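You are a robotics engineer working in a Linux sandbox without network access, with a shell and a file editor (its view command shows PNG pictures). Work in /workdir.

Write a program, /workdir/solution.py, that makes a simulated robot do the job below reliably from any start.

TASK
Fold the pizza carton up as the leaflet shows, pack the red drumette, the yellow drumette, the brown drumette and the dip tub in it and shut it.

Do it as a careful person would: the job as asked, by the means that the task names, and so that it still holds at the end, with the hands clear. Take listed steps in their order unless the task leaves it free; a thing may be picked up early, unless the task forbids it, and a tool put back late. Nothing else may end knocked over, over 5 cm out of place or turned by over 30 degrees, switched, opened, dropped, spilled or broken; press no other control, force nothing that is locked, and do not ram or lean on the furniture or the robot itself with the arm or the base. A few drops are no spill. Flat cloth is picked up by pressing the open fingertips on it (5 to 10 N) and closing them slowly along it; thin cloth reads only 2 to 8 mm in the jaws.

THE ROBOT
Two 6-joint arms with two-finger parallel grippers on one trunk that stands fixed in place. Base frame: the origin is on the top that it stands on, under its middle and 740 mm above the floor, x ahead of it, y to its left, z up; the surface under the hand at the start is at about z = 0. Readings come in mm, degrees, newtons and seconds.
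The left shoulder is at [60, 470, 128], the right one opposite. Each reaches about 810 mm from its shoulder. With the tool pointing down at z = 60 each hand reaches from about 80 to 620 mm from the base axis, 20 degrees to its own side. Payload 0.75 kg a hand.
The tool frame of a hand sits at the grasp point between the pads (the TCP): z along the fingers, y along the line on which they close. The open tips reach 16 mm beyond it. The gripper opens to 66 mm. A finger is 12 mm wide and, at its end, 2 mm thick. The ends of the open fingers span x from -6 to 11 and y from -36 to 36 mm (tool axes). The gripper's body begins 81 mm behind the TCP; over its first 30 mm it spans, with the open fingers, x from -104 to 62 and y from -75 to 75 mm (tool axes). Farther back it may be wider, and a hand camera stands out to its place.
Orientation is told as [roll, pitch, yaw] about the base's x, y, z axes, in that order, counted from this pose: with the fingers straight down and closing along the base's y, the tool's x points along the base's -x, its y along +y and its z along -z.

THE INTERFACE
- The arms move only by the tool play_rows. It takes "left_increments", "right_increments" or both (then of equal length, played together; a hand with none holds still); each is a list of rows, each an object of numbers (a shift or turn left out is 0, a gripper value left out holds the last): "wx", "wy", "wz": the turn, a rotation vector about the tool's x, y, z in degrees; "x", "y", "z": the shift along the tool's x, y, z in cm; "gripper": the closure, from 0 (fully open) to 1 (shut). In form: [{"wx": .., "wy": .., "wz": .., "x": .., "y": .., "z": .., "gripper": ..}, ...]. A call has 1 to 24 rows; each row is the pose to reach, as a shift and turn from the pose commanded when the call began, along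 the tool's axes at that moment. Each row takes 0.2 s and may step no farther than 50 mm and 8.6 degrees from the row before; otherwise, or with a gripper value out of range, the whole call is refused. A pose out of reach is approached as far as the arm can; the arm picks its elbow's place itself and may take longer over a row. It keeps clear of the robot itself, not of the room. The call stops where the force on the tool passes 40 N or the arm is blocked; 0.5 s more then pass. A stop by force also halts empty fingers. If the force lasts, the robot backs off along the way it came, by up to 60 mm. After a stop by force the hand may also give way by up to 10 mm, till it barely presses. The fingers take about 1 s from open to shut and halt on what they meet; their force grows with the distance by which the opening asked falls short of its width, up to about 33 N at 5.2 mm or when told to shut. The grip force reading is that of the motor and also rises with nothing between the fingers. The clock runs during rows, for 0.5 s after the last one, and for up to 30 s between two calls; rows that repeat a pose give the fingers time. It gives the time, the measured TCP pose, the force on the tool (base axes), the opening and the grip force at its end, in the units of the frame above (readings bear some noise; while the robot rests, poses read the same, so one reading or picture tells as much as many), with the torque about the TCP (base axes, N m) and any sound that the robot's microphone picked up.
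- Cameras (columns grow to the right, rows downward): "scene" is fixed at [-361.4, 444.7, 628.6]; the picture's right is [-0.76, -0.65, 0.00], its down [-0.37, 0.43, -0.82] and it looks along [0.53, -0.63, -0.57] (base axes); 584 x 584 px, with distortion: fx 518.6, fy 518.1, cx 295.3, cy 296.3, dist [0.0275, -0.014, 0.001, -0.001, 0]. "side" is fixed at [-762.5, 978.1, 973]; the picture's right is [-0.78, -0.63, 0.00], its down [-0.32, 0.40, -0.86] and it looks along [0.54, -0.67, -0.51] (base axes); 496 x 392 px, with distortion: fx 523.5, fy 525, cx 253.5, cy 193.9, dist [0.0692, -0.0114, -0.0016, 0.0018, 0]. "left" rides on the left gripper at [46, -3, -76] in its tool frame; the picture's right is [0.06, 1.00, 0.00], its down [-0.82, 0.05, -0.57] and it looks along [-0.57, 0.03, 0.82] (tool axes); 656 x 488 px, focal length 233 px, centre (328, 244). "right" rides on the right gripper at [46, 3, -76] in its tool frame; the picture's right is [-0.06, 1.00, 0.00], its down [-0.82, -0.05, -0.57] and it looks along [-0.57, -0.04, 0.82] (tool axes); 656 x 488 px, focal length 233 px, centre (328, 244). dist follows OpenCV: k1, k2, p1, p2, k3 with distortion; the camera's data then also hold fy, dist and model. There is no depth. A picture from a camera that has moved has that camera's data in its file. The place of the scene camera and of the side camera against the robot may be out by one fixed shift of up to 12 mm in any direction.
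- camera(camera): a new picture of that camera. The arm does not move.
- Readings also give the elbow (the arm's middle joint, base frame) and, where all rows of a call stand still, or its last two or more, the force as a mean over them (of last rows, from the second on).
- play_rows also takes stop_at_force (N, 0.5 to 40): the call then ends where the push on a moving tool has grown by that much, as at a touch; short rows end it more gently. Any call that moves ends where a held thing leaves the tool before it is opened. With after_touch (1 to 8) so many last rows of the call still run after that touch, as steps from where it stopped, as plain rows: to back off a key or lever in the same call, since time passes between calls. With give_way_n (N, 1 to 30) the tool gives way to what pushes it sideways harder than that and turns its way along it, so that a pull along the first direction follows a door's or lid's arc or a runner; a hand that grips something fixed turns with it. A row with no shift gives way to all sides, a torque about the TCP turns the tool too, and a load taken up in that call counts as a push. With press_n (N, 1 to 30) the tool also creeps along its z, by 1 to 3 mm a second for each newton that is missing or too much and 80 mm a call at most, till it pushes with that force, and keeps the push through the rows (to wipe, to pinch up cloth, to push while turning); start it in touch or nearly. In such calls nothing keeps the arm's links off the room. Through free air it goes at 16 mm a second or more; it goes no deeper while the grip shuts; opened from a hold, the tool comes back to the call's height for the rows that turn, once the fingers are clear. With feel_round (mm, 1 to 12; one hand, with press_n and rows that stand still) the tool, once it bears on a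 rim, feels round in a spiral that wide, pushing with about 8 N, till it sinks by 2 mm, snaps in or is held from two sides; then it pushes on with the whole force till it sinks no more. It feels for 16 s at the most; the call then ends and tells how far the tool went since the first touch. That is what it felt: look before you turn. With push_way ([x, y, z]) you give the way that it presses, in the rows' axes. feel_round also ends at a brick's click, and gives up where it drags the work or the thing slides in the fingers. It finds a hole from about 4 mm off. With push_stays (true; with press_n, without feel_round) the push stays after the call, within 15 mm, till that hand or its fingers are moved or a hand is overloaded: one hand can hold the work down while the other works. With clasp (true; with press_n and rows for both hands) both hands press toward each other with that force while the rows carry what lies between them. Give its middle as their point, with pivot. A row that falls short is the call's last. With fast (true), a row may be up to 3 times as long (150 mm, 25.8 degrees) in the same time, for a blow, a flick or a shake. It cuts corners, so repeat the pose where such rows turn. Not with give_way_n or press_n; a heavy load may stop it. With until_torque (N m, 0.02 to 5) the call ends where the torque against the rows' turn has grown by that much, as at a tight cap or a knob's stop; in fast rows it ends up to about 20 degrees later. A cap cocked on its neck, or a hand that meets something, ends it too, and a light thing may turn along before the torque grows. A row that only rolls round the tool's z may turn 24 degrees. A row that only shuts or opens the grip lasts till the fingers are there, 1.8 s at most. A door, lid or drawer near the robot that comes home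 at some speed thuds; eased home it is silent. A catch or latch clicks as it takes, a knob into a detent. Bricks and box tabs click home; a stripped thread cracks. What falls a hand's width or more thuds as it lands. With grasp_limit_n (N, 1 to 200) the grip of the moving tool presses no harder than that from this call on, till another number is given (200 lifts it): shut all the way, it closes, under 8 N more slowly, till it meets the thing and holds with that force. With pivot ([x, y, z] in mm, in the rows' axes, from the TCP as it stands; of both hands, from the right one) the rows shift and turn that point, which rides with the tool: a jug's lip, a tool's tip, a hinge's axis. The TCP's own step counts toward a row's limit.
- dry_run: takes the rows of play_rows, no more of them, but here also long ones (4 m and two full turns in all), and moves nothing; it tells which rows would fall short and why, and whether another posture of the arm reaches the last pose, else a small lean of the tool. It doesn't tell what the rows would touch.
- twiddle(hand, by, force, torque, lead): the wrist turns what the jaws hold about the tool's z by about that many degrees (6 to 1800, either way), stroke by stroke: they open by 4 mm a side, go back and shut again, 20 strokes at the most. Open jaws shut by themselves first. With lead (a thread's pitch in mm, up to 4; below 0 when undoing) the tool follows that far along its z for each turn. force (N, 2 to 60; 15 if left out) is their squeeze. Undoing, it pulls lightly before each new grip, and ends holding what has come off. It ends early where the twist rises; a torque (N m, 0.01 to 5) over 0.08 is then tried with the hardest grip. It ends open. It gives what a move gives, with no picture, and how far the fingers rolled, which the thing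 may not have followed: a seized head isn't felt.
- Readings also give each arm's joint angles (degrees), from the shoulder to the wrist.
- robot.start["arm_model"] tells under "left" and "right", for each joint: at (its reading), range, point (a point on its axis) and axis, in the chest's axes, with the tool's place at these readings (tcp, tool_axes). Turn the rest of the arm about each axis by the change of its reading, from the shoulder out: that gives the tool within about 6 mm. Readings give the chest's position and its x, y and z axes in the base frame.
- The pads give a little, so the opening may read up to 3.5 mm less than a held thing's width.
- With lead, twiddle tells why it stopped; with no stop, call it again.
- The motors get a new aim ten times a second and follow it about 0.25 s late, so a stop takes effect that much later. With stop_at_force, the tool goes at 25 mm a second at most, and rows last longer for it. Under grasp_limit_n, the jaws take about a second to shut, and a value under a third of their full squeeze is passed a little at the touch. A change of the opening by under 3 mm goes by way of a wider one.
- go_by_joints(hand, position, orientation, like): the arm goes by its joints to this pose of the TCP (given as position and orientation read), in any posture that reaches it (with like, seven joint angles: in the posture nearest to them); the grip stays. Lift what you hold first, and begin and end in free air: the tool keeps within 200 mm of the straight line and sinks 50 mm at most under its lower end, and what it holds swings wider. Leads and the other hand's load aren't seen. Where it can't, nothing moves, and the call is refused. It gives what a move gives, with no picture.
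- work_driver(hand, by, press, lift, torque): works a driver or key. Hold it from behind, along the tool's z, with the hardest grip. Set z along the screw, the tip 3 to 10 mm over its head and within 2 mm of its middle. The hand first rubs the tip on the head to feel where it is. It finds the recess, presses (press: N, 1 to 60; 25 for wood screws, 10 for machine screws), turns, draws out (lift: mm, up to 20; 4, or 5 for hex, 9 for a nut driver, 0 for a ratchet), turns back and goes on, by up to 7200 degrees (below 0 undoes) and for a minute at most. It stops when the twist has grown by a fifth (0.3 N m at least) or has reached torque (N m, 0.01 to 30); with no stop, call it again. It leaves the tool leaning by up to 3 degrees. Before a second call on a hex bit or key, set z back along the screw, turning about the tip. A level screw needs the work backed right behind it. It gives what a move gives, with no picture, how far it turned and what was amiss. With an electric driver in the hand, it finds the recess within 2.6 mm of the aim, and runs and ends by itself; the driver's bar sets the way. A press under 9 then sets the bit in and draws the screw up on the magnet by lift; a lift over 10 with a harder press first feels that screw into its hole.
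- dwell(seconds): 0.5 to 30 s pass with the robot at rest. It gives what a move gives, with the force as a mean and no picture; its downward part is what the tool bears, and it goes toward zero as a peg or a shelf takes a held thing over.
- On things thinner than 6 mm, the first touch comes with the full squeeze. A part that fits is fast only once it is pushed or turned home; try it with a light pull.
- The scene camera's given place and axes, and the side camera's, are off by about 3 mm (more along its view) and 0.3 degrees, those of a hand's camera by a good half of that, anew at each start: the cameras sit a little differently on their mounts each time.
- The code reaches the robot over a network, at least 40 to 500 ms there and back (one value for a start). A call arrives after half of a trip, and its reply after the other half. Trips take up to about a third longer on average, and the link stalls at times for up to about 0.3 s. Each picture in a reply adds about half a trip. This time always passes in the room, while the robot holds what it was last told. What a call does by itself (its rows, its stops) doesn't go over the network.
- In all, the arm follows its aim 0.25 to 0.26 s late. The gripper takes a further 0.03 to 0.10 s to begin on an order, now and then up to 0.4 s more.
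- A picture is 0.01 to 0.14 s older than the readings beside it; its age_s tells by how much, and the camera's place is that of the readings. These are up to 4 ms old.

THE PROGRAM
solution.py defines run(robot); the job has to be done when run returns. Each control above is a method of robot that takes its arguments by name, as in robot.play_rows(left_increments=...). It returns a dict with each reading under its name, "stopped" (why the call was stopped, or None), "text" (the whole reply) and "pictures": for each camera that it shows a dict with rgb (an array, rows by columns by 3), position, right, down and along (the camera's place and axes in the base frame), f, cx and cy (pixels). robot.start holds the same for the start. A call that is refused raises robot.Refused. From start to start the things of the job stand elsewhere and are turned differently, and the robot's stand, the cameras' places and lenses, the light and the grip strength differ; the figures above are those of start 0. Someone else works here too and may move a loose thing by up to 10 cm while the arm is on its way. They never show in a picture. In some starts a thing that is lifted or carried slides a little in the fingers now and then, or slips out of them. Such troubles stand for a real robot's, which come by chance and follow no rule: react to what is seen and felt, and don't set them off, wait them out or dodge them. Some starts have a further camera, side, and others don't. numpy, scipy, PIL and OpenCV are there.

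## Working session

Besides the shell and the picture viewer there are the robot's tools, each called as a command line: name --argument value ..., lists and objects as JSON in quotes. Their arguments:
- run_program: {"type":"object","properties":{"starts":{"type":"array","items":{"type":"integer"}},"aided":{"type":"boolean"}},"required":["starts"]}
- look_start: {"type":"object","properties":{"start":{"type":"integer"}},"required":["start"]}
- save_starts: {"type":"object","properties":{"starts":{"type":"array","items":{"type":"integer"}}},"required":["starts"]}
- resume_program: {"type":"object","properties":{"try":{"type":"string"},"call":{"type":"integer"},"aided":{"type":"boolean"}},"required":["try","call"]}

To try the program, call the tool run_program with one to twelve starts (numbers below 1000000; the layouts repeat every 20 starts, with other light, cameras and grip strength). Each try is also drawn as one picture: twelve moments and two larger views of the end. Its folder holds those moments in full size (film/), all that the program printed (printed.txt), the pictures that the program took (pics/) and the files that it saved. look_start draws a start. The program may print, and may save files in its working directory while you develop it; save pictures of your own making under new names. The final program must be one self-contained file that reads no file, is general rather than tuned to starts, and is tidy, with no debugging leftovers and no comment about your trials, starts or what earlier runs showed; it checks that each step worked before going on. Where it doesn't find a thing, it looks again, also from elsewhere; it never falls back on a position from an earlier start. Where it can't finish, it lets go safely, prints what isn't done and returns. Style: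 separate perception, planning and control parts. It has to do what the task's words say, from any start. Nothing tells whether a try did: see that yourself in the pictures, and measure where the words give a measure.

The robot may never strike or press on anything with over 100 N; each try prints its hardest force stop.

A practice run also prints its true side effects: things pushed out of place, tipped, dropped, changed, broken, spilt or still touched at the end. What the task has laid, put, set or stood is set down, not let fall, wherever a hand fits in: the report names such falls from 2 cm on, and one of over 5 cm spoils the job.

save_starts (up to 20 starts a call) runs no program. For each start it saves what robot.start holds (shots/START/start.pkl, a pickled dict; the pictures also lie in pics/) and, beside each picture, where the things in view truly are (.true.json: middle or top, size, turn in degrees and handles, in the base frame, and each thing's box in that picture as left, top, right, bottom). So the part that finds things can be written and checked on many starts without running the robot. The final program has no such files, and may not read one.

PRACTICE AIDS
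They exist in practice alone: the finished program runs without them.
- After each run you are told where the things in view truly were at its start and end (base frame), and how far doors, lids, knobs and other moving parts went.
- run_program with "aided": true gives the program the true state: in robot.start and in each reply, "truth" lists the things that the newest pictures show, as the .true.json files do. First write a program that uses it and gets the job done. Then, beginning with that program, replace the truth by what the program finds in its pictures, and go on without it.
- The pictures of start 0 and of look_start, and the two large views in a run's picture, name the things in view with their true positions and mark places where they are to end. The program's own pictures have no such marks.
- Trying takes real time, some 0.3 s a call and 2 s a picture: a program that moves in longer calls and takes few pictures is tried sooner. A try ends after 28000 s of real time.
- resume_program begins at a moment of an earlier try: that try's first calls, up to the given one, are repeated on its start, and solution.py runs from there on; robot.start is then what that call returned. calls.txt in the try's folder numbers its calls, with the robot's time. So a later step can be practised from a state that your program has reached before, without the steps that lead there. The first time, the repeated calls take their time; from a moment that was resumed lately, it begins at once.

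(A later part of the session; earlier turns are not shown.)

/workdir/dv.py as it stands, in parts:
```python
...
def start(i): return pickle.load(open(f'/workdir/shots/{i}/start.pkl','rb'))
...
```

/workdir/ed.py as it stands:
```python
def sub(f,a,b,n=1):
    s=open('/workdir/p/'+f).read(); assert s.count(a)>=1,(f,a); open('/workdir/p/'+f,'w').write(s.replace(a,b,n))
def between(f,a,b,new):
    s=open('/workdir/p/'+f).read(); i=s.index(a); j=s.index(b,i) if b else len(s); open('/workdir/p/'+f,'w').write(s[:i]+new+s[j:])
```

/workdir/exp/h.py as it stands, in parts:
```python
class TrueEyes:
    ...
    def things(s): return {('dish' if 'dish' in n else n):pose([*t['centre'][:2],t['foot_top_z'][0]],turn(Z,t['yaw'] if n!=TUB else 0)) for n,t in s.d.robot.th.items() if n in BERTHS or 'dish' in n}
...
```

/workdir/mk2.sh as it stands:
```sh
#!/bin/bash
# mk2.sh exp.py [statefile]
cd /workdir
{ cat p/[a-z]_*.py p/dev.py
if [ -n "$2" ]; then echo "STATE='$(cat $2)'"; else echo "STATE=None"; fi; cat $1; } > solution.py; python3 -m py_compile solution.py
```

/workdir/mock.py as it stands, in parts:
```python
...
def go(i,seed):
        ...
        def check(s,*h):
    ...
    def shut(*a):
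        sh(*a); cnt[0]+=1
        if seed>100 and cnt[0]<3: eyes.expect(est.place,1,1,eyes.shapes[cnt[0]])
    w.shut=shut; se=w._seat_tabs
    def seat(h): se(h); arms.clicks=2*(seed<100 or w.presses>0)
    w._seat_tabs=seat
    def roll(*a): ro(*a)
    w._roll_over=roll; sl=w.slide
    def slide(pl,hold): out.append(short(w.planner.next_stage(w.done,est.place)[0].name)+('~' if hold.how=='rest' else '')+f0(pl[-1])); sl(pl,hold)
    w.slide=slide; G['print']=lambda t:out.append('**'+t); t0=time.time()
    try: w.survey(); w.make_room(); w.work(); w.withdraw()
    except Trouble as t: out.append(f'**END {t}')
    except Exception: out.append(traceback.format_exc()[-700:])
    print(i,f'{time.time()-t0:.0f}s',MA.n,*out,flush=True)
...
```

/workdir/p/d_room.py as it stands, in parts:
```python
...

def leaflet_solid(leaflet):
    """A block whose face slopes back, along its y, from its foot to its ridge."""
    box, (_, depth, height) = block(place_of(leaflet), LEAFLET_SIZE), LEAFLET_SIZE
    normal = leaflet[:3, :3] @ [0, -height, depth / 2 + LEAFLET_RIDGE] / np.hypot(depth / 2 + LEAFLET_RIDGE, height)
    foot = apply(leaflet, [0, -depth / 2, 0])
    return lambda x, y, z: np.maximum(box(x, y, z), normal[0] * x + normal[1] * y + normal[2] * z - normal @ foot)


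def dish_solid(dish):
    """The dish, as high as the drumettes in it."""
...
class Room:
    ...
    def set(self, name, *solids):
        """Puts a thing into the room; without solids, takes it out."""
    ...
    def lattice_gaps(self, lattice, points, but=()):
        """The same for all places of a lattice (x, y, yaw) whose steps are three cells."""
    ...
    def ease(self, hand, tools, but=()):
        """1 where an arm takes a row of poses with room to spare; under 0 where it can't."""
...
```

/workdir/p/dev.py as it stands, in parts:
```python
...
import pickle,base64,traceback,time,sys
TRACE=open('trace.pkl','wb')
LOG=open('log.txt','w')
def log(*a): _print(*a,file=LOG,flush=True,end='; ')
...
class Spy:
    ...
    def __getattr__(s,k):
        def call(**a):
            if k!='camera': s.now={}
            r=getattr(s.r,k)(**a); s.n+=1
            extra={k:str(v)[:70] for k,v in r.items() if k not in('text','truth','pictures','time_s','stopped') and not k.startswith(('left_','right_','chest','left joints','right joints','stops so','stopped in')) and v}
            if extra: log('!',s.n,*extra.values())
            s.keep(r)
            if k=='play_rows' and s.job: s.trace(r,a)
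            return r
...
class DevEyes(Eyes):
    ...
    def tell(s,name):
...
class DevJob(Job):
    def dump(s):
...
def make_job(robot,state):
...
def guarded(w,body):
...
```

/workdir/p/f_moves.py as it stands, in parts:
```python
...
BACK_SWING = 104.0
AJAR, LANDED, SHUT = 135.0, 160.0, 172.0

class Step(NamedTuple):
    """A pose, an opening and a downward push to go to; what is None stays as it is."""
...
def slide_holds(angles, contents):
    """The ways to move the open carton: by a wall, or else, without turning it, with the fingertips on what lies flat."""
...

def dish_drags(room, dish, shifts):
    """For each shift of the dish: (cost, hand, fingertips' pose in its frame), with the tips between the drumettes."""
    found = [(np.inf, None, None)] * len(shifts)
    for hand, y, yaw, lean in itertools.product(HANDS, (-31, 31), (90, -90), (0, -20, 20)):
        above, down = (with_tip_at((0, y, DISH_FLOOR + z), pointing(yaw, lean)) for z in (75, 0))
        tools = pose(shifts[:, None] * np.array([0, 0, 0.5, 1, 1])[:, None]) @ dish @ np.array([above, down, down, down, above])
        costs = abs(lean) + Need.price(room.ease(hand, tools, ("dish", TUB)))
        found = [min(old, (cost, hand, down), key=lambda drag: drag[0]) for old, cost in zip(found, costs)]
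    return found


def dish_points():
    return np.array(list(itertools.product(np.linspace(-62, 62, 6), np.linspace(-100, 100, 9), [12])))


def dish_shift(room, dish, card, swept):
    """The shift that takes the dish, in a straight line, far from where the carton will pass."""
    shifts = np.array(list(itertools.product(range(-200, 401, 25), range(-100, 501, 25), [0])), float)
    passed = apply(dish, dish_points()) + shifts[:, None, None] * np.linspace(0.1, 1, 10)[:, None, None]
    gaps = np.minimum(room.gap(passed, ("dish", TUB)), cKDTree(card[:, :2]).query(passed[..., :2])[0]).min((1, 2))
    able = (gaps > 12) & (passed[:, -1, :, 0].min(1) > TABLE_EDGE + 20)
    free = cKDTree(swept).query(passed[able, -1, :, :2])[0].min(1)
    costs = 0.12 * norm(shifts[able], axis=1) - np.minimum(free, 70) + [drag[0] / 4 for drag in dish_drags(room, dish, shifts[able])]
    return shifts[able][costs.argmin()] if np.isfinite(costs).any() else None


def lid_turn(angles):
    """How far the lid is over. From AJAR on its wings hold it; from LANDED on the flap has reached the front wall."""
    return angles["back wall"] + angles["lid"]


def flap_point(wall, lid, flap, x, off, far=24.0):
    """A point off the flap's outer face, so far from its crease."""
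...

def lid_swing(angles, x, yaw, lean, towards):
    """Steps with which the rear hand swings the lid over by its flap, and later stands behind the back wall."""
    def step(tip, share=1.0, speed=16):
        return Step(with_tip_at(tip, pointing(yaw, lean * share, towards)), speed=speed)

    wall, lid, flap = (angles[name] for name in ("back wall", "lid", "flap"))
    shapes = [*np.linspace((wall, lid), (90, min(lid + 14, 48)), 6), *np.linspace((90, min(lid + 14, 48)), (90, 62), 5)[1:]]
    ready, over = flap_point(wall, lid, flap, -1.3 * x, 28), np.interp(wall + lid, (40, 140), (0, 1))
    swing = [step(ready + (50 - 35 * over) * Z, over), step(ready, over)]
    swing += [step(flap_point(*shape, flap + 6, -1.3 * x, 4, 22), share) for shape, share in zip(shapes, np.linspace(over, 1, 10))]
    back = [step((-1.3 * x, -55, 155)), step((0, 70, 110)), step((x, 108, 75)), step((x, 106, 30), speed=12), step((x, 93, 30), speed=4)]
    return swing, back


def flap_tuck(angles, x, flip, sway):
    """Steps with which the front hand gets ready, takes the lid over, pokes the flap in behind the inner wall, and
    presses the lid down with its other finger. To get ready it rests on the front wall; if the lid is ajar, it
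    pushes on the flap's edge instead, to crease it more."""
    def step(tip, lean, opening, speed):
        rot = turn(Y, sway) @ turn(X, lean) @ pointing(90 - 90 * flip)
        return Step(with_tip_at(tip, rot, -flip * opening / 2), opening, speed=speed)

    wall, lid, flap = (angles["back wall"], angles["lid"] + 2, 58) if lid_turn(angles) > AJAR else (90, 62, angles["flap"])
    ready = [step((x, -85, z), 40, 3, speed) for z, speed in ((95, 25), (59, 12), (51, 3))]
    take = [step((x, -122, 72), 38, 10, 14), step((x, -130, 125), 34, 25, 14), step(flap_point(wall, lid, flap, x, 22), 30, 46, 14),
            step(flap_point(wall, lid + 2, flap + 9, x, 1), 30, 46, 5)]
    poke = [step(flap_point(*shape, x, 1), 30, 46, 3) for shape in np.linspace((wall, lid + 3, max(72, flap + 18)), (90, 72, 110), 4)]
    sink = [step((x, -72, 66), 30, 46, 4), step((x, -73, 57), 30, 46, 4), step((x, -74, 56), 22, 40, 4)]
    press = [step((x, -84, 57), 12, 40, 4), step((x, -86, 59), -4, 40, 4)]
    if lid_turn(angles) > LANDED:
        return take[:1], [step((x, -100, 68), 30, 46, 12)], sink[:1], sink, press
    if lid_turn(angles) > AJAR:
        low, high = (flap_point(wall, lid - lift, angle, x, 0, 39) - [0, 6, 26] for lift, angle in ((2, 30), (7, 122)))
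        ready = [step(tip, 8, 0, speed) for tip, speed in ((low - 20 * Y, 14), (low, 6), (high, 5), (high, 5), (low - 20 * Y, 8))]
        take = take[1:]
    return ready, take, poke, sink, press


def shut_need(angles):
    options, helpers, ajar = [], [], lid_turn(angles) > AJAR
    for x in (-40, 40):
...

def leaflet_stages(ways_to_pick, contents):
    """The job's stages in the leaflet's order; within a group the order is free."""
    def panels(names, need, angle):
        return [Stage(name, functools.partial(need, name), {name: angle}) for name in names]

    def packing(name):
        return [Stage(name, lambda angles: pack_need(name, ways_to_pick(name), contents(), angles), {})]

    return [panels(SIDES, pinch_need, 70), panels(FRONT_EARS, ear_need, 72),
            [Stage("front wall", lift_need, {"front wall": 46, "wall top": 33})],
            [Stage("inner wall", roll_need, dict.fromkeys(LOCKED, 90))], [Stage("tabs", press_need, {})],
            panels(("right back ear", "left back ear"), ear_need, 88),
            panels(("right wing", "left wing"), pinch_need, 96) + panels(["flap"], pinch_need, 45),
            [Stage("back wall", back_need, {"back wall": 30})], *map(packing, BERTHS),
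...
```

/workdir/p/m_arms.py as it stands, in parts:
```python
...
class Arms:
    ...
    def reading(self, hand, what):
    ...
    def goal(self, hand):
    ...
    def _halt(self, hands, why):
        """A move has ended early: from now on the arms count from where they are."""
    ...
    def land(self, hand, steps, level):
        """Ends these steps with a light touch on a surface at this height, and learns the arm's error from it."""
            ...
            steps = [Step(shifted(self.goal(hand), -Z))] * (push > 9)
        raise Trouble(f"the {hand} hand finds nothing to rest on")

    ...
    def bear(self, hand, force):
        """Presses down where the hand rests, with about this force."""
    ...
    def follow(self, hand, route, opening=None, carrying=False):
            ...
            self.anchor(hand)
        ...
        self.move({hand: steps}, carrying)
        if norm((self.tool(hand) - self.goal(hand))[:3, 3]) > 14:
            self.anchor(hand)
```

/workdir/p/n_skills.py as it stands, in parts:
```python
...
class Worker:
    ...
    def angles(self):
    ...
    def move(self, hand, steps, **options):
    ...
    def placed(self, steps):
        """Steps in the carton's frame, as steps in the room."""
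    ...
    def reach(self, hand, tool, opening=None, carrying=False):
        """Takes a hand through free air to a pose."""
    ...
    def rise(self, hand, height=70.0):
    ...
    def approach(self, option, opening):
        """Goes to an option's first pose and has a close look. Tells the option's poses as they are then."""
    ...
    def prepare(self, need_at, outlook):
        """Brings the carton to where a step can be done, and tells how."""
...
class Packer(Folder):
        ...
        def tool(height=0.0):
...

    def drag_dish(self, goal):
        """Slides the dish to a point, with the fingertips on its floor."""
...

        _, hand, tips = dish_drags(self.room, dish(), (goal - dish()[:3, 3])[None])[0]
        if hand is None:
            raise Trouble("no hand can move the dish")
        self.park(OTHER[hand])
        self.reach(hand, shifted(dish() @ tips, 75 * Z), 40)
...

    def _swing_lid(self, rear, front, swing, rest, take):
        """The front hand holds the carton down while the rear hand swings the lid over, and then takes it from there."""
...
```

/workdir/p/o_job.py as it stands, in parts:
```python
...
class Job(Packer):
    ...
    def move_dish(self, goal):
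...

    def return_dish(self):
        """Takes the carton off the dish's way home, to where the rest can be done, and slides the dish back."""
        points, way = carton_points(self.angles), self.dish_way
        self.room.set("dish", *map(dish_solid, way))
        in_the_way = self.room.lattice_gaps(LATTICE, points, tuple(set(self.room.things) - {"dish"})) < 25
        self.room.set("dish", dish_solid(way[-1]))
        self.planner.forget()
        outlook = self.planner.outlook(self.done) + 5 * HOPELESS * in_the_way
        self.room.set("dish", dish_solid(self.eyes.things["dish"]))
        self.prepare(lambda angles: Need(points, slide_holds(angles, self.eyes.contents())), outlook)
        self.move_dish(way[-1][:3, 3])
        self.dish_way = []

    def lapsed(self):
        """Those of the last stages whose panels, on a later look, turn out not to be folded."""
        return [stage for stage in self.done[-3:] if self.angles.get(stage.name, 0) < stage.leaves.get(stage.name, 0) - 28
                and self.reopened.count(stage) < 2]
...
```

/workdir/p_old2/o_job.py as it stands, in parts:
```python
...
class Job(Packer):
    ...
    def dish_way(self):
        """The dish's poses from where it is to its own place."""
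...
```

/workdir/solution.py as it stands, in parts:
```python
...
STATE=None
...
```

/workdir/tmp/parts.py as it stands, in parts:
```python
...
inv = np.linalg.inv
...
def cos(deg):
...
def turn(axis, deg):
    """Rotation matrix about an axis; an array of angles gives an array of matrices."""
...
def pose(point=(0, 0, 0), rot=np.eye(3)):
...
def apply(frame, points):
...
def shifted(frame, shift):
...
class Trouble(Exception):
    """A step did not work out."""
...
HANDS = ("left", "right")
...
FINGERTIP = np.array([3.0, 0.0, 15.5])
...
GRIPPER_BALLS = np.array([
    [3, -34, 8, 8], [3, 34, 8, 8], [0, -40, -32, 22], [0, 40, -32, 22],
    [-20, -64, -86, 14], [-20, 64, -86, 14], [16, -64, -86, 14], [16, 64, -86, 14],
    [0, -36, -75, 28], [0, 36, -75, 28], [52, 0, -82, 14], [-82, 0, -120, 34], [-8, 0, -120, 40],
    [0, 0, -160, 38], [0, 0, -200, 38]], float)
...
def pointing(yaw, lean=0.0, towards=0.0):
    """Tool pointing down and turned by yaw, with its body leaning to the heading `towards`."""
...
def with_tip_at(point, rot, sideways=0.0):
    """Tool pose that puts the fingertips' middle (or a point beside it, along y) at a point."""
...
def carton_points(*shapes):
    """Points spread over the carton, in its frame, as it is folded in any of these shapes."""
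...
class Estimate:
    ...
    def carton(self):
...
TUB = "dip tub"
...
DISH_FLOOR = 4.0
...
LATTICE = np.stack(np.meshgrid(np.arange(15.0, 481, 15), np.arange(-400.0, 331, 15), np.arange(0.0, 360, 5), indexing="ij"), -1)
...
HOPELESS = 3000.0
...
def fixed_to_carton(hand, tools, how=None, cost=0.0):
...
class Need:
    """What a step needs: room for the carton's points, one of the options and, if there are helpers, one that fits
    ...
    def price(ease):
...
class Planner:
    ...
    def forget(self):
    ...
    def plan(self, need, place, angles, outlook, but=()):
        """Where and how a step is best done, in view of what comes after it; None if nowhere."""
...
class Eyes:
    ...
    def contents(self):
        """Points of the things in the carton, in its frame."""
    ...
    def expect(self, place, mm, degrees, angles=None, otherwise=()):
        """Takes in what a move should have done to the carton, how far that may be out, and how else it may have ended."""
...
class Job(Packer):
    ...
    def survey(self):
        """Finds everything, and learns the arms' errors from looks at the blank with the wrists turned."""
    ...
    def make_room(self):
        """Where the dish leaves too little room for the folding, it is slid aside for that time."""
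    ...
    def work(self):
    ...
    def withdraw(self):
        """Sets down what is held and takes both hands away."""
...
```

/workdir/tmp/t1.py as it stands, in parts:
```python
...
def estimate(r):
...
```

```bash
cd /workdir && rm -rf p_old6 && cp -r p p_old6 && cat > e.py <<'E'
from ed import *
sub('m_arms.py','[:3, 3]) > 14:','[:3, 3]) > 7:')
sub('m_arms.py','''        raise Trouble(f"the {hand} hand finds nothing to rest on")''','''        self._halt([hand], f"the {hand} hand finds nothing to rest on")''')
sub('f_moves.py','AJAR, LANDED, SHUT = 135.0, 160.0, 172.0','STEEP, LANDED, SHUT = 38.0, 149.0, 172.0')
sub('f_moves.py','"""How far the lid is over. From AJAR on its wings hold it; from LANDED on the flap has reached the front wall."""','"""How far the lid is over. It stays beyond LANDED only with its flap at the front wall."""')
between('f_moves.py','def lid_swing','def leaflet_stages','''def lid_swing(angles, x, yaw, lean, towards):
    """Steps with which the rear hand swings the lid over, and later stands behind the back wall. A low lid is taken by
    its flap; a steep one is met on its back, wherever it stands."""
    def step(tip, share=1.0, speed=16):
        return Step(with_tip_at(tip, pointing(yaw, lean * share, towards)), speed=speed)

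    wall, lid, flap = (angles[name] for name in ("back wall", "lid", "flap"))
    wall, lid, flap, far = (26, 26, 0, -16) if lid_turn(angles) > STEEP else (wall, lid, flap, 22)
    shapes = [*np.linspace((wall, lid), (90, lid + 14), 6), *np.linspace((90, lid + 14), (90, 62), 5)[1:]]
    ready, over = flap_point(wall, lid, flap, -1.3 * x, 28, far + 2), np.interp(wall + lid, (40, 140), (0, 1))
    swing = [step(ready + 50 * Z, over), step(ready, over)]
    swing += [step(flap_point(*shape, flap + 6, -1.3 * x, 4, far), share) for shape, share in zip(shapes, np.linspace(over, 1, 10))]
    back = [step((-1.3 * x, -55, 155)), step((0, 70, 110)), step((x, 108, 75)), step((x, 106, 30), speed=12), step((x, 93, 30), speed=4)]
    return swing, back


def flap_tuck(angles, x, flip, sway):
    """Steps with which the front hand rests on the front wall, takes the lid over, pokes the flap in behind the inner
    wall, and presses the lid down with its other finger."""
    def step(tip, lean, opening, speed):
        rot = turn(Y, sway) @ turn(X, lean) @ pointing(90 - 90 * flip)
        return Step(with_tip_at(tip, rot, -flip * opening / 2), opening, speed=speed)

    flap = 57 if lid_turn(angles) > STEEP else angles["flap"]
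    rest = [step((x, -85, z), 40, 3, speed) for z, speed in ((95, 25), (59, 12), (51, 3))]
    take = [step((x, -122, 72), 38, 10, 14), step((x, -130, 125), 34, 25, 14), step(flap_point(90, 62, flap, x, 22), 30, 46, 14),
            step(flap_point(90, 64, flap + 9, x, 1), 30, 46, 5)]
    poke = [step(flap_point(*shape, x, 1), 30, 46, 3) for shape in np.linspace((90, 65, max(72, flap + 18)), (90, 72, 110), 4)]
    sink = [step((x, -72, 66), 30, 46, 4), step((x, -73, 57), 30, 46, 4), step((x, -74, 56), 22, 40, 4)]
    press = [step((x, -84, 57), 12, 40, 4), step((x, -86, 59), -4, 40, 4)]
    if lid_turn(angles) > LANDED:
        return take[:1], [step((x, -100, 68), 30, 46, 12)], sink[:1], sink, press
    return rest, take, poke, sink, press


def shut_need(angles):
    options, helpers, landed = [], [], lid_turn(angles) > LANDED
    for x in (-40, 40):
        for yaw, leaning in itertools.product((0, 90, 180, 270), ((18, 90), (25, 90 + x), (25, 90 + 2 * x))):
            swing, back = lid_swing(angles, x, yaw, *leaning)
            steps = ([back[2], back[-1]] if landed else [swing[i] for i in (0, 1, 7, -1, -1)]) + [back[-1], back[-1]]
            options += [fixed_to_carton(hand, [step.pose for step in steps], (x, yaw, *leaning), leaning[0]) for hand in HANDS]
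        for flip, sway in itertools.product((1, -1), (0, -22, 22)):
            rest, take, poke, _, press = flap_tuck(angles, x, flip, sway)
            steps = ([rest[0], take[0]] if landed else [rest[0], rest[2], rest[2], rest[2], take[2]]) + [poke[-1], press[-1]]
            helpers += [fixed_to_carton(hand, [step.pose for step in steps], (x, flip, sway), abs(sway)) for hand in HANDS]
    shapes = [angles] + [{**angles, "back wall": wall, "lid": lid} for wall, lid in ((60, 10), (90, 15), (90, 60)) if not landed]
    return Need(carton_points(*shapes), options, helpers, lambda option, helper: option.how[0] == helper.how[0], in_step=True)


''')
between('n_skills.py','    def _swing_lid',None,'''    def _farther(self, steps, way):
        """Steps in the carton's frame, moved towards its back, as steps in the room."""
        return self.placed([step._replace(pose=shifted(step.pose, way * Y)) for step in steps])

    def _expect_lid(self, *outcomes):
        likeliest, *others = (dict(zip(("back wall", "lid", "flap"), shape)) for shape in outcomes)
        self.eyes.expect(self.estimate.place, 3, 1.5, likeliest, others)

    def _swing_lid(self, rear, front, swing, rest, take):
        """The front hand holds the carton down while the rear hand swings the lid over, and then takes it from there."""
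        self.arms.land(front, self.placed(rest), 51.0)
        self.arms.bear(front, 16)
        self.reach(rear, self.placed(swing)[0].pose, 0)
        self.move(rear, self.placed(swing)[1:])
        self.move(front, [Step(push=0)] + self.placed(take)[:3])
        self._expect_lid((88, 60, 60), (78, 70, 60), (26, 26, 56))
        self.eyes.check(front)
        if lid_turn(self.angles) < 90:
            raise Trouble("the lid has slipped off the finger")
        self.move(front, self._farther(take[3:], 48 * cos(np.clip(self.angles["back wall"] + 2, 75, 90))))

    def _tuck_flap(self, rear, front, poke, sink, press, least_push):
        """The flap's spring pushes the hands apart, so the front hand aims farther by as much as they give. If they
        never feel the least push, the finger has slid off the flap, which then isn't pressed down."""
        def pushed_in(hand):
            return apply(self.arms.tool(hand) - self.arms.goal(hand), FINGERTIP) @ inward

        inward, give, pushes = self.estimate.carton[:3, 1], 2.0, []
        for steps in (poke, poke[-1:], poke[-1:]):
            self.move(front, self._farther(steps, give) + [Step()])
            give = np.clip(pushed_in(rear) - pushed_in(front) + 3, 3, 30)
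            pushes.append(np.subtract(self.arms.reading(rear, "wrist_force"), self.arms.reading(front, "wrist_force")) @ inward)
        if max(pushes) > least_push:
            self.move(front, self._farther(poke[-1:] + sink, give))
            self.move(front, self.placed(press) + [Step(push=6), Step()])

    def shut(self, _, plan):
        """The rear hand swings the lid over and backs the carton while the front hand tucks the flap in."""
        rear, front, landed = plan.option.hand, plan.helper.hand, lid_turn(self.angles) > LANDED
        self.approach(plan.helper, 3)
        if landed != (lid_turn(self.angles) > LANDED) or lid_turn(self.angles) > SHUT:
            return
        swing, back = lid_swing(self.angles, *plan.option.how)
        rest, take, *tuck = flap_tuck(self.angles, *plan.helper.how)
        self.arms.arm[front].bearing = -plan.helper.how[1]
        if landed:
            self.reach(rear, self.placed(back)[2].pose, 0)
            self.move(rear, self.placed(back)[3:])
            self.move(front, self.placed(rest + take))
        else:
            self._swing_lid(rear, front, swing, rest, take)
            self.move(rear, self.placed(back))
        self._tuck_flap(rear, front, *tuck, least_push=-np.inf if landed else 4)
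        self.rise(front)
        self.move(rear, self.placed(back)[-2:-4:-1])
        self._expect_lid((88, 92, 88), (85, 79, 88), (80, 52, 60), (48, 35, 58), (26, 28, 58))
        self.eyes.check(front)
''')
sub('d_room.py','def leaflet_solid','''def ball_track(start, way, radius):
    """What a ball sweeps on a level way."""
    def gap(x, y, z):
        x, y = x - start[0], y - start[1]
        share = np.clip((x * way[0] + y * way[1]) / (way @ way), 0, 1)
        return np.hypot(np.hypot(x - share * way[0], y - share * way[1]), z - start[2]) - radius
    return gap


def leaflet_solid''')
between('f_moves.py','def dish_drags','def dish_points','''def dish_drags(room, dish, shifts, card):
    """For each shift of the dish: (cost, hand, fingertips' pose in its frame), with the tips between the drumettes."""
    found, card = [(np.inf, None, None)] * len(shifts), cKDTree(card)
    for hand, y, yaw, lean in itertools.product(HANDS, (-31, 31), (90, -90), (0, -20, 20)):
        above, down = (with_tip_at((0, y, DISH_FLOOR + z), pointing(yaw, lean)) for z in (75, 0))
        tools = pose(shifts[:, None] * np.r_[0, np.linspace(0, 1, 6), 1][:, None]) @ dish @ np.array([above, *[down] * 6, above])
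        off_card = (card.query(apply(tools, GRIPPER_BALLS[:, :3]))[0] - GRIPPER_BALLS[:, 3]).min((1, 2))
        costs = abs(lean) + Need.price(room.ease(hand, tools, ("dish", TUB))) + 10 * np.maximum(25 - off_card, 0)
        found = [min(old, (cost, hand, down), key=lambda drag: drag[0]) for old, cost in zip(found, costs)]
    return found


''')
sub('f_moves.py','[drag[0] / 4 for drag in dish_drags(room, dish, shifts[able])]','[drag[0] / 4 for drag in dish_drags(room, dish, shifts[able], card)]')
sub('n_skills.py','''        _, hand, tips = dish_drags(self.room, dish(), (goal - dish()[:3, 3])[None])[0]
        if hand is None:
            raise Trouble("no hand can move the dish")
''','''        hand, tips = self.way_to_drag(goal, self.card())
''')
sub('n_skills.py','    def drag_dish','''    def way_to_drag(self, goal, card):
        dish = self.eyes.things["dish"]
        _, hand, tips = dish_drags(self.room, dish, (goal - dish[:3, 3])[None], card)[0]
        if hand is None:
            raise Trouble("no hand can move the dish")
        return hand, tips

    def drag_dish''')
between('o_job.py','    def return_dish','    def lapsed','''    def return_dish(self):
        """Takes the carton out of the way of dish and hand, to where the rest can be done, and slides the dish back."""
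        points, dish, home = carton_points(self.angles), self.eyes.things["dish"], self.dish_way[-1]
        tips = dish @ self.way_to_drag(home[:3, 3], np.empty((0, 3)))[1]
        tracks = [ball_track(apply(tips, ball[:3]), (home - dish)[:3, 3], ball[3]) for ball in GRIPPER_BALLS]
        self.room.set("dish", *map(dish_solid, self.dish_way), *tracks)
        gaps = self.room.lattice_gaps(LATTICE, points, tuple(set(self.room.things) - {"dish"}))
        self.room.set("dish", dish_solid(home))
        self.planner.forget()
        outlook = self.planner.outlook(self.done) + 2 * HOPELESS * np.ceil(np.maximum(25.0 - gaps, 0) / 12)
        self.room.set("dish", dish_solid(dish))
        self.prepare(lambda angles: Need(points, slide_holds(angles, self.eyes.contents())), outlook)
        self.move_dish(home[:3, 3])
        self.dish_way = []

''')
E
python3 e.py && python3 - <<'E'
import re
s=open('/workdir/p/f_moves.py').read(); s=re.sub(r'\n{4,}','\n\n\n',s); open('/workdir/p/f_moves.py','w').write(s)
s=open('/workdir/mock.py').read()
if 'gapmin' not in s:
    s=s.replace("    w.slide=slide;","""    dd=w.drag_dish
    def drag(goal):
        h,tips=w.way_to_drag(goal,w.card()); d=eyes.things['dish']; T=pose(np.linspace(0,goal-d[:3,3],30))@d@tips
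        out.append(f"gapmin {h} {(cKDTree(w.card()).query(apply(T,GRIPPER_BALLS[:,:3]))[0]-GRIPPER_BALLS[:,3]).min():.0f} {cKDTree(w.card()).query(apply(T@inv(tips),dish_points()))[0].min():.0f}"); dd(goal)
    w.drag_dish=drag
    w.slide=slide;""")
    open('/workdir/mock.py','w').write(s)
E
(OMP_NUM_THREADS=1 timeout 500 python3 mock.py 19 115 > tmp/m1.txt 2>&1 & sleep 2; OMP_NUM_THREADS=1 timeout 500 python3 mock.py 6 8 > tmp/m2.txt 2>&1 & sleep 2;  wait); cat tmp/m1.txt tmp/m2.txt
```

```text
19 94s 454 gapmin left 94 54 RS[135 110 120] LFE[180 170 100] LFE[180 170 80] LBE[270 125 60] RW[300 125 25] flap[300 125 0] RD[375 125 -45] gapmin left 11 37 RD[360 125 -5] lid[315 95 -5]
15 30s 522 LS~[90 -130 178] RS[60 35 90] RS[60 35 90] RS[60 35 90] FW[135 20 90] IW[135 -10 90] RBE[195 20 90] LW[195 35 140] RW[195 50 165] RW[180 50 165] RW[195 50 160] flap[225 5 140] flap[225 5 140] BW[225 -10 130] RD[195 5 155]
6 92s 464 gapmin left 176 117 LS~[15 -175 165] RS[15 35 165] RS[15 170 210] RS[15 170 235] RS[225 170 250] RFE[240 155 280] IW[225 140 295] RBE[195 80 295] RW[195 95 295] BW[225 65 325] RD[405 65 300] gapmin left 69 34 RD[405 65 275] lid[330 20 285] lid[195 -10 290]
8 115s 471 gapmin left 117 62 LS~[45 -205 177] RS[210 -55 145] RS[240 -55 135] RW[240 -25 140] BW[210 -40 180] BW[210 -40 180] RD[210 110 200] RD[240 110 235] RD[480 35 285] gapmin left 55 14 DT[375 65 295] lid[375 65 315]
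```

```bash
cd /workdir && cat > e.py <<'E'
from ed import *
sub('f_moves.py','''        tools = pose(shifts[:, None] * np.r_[0, np.linspace(0, 1, 6), 1][:, None]) @ dish @ np.array([above, *[down] * 6, above])
''','''        tools = pose(shifts[:, None] * np.r_[0, np.linspace(0, 1, 15), 1][:, None]) @ dish @ np.array([above, *[down] * 15, above])
''')
sub('f_moves.py','card.query(apply(tools, GRIPPER_BALLS[:, :3]))[0]','card.query(apply(tools, GRIPPER_BALLS[:, :3]), distance_upper_bound=70)[0]')
sub('f_moves.py','Need.price(room.ease(hand, tools, ("dish", TUB))) + 10','Need.price(room.ease(hand, tools[:, [0, 1, 8, -2, -1]], ("dish", TUB))) + 10')
sub('dev.py','''            if k!='camera': s.now={}
''','''            if k!='camera': s.now={}
            if time.time()-T_BEGIN>CAP: raise RuntimeError('cap')
''')
sub('dev.py',"TRACE=open","T_BEGIN=time.time(); CAP=1950\nTRACE=open")
E
python3 e.py; cat > exp/full2.py <<'E'
def run(robot):
    w=make_job(robot,STATE)
    if int(abs(robot.start['left_position'][0])*10)%5<2:
        log('FORCED'); tf=w._tuck_flap; once=[999]
        w._tuck_flap=lambda *a,least_push: tf(*a,least_push=once.pop() if once else least_push)
    def body():
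        if not STATE:
            w.survey(); log(*[w.eyes.tell(n) for n in w.eyes.things]); w.dump(); w.make_room()
        w.work(); w.withdraw()
    guarded(w,body)
E
sed -i 's/eyes.expect(est.place,1,1,eyes.shapes\[cnt\[0\]\])/eyes.expect(est.place,1,1,eyes.shapes[[0,4,1][cnt[0]]])/' mock.py
(OMP_NUM_THREADS=1 timeout 500 python3 mock.py 19 > tmp/m1.txt 2>&1 & sleep 2; OMP_NUM_THREADS=1 timeout 500 python3 mock.py 101 104 > tmp/m2.txt 2>&1 & sleep 2;  wait); cat tmp/m1.txt tmp/m2.txt; ./mk2.sh exp/full2.py
```

```text
19 94s 454 gapmin left 94 54 RS[135 110 120] LFE[180 170 100] LFE[180 170 80] LBE[270 125 60] RW[300 125 25] flap[300 125 0] RD[375 125 -45] gapmin left 72 37 RD[360 125 -5] lid[315 95 -5]
1 32s 438 RS[180 -160 -185] IW[225 -70 -215] RW[210 -70 -205] RW[210 -70 -205] flap[210 -55 -170]
4 29s 447 tabs[225 -85 155] flap[255 -70 175] BW[255 -70 175]
```

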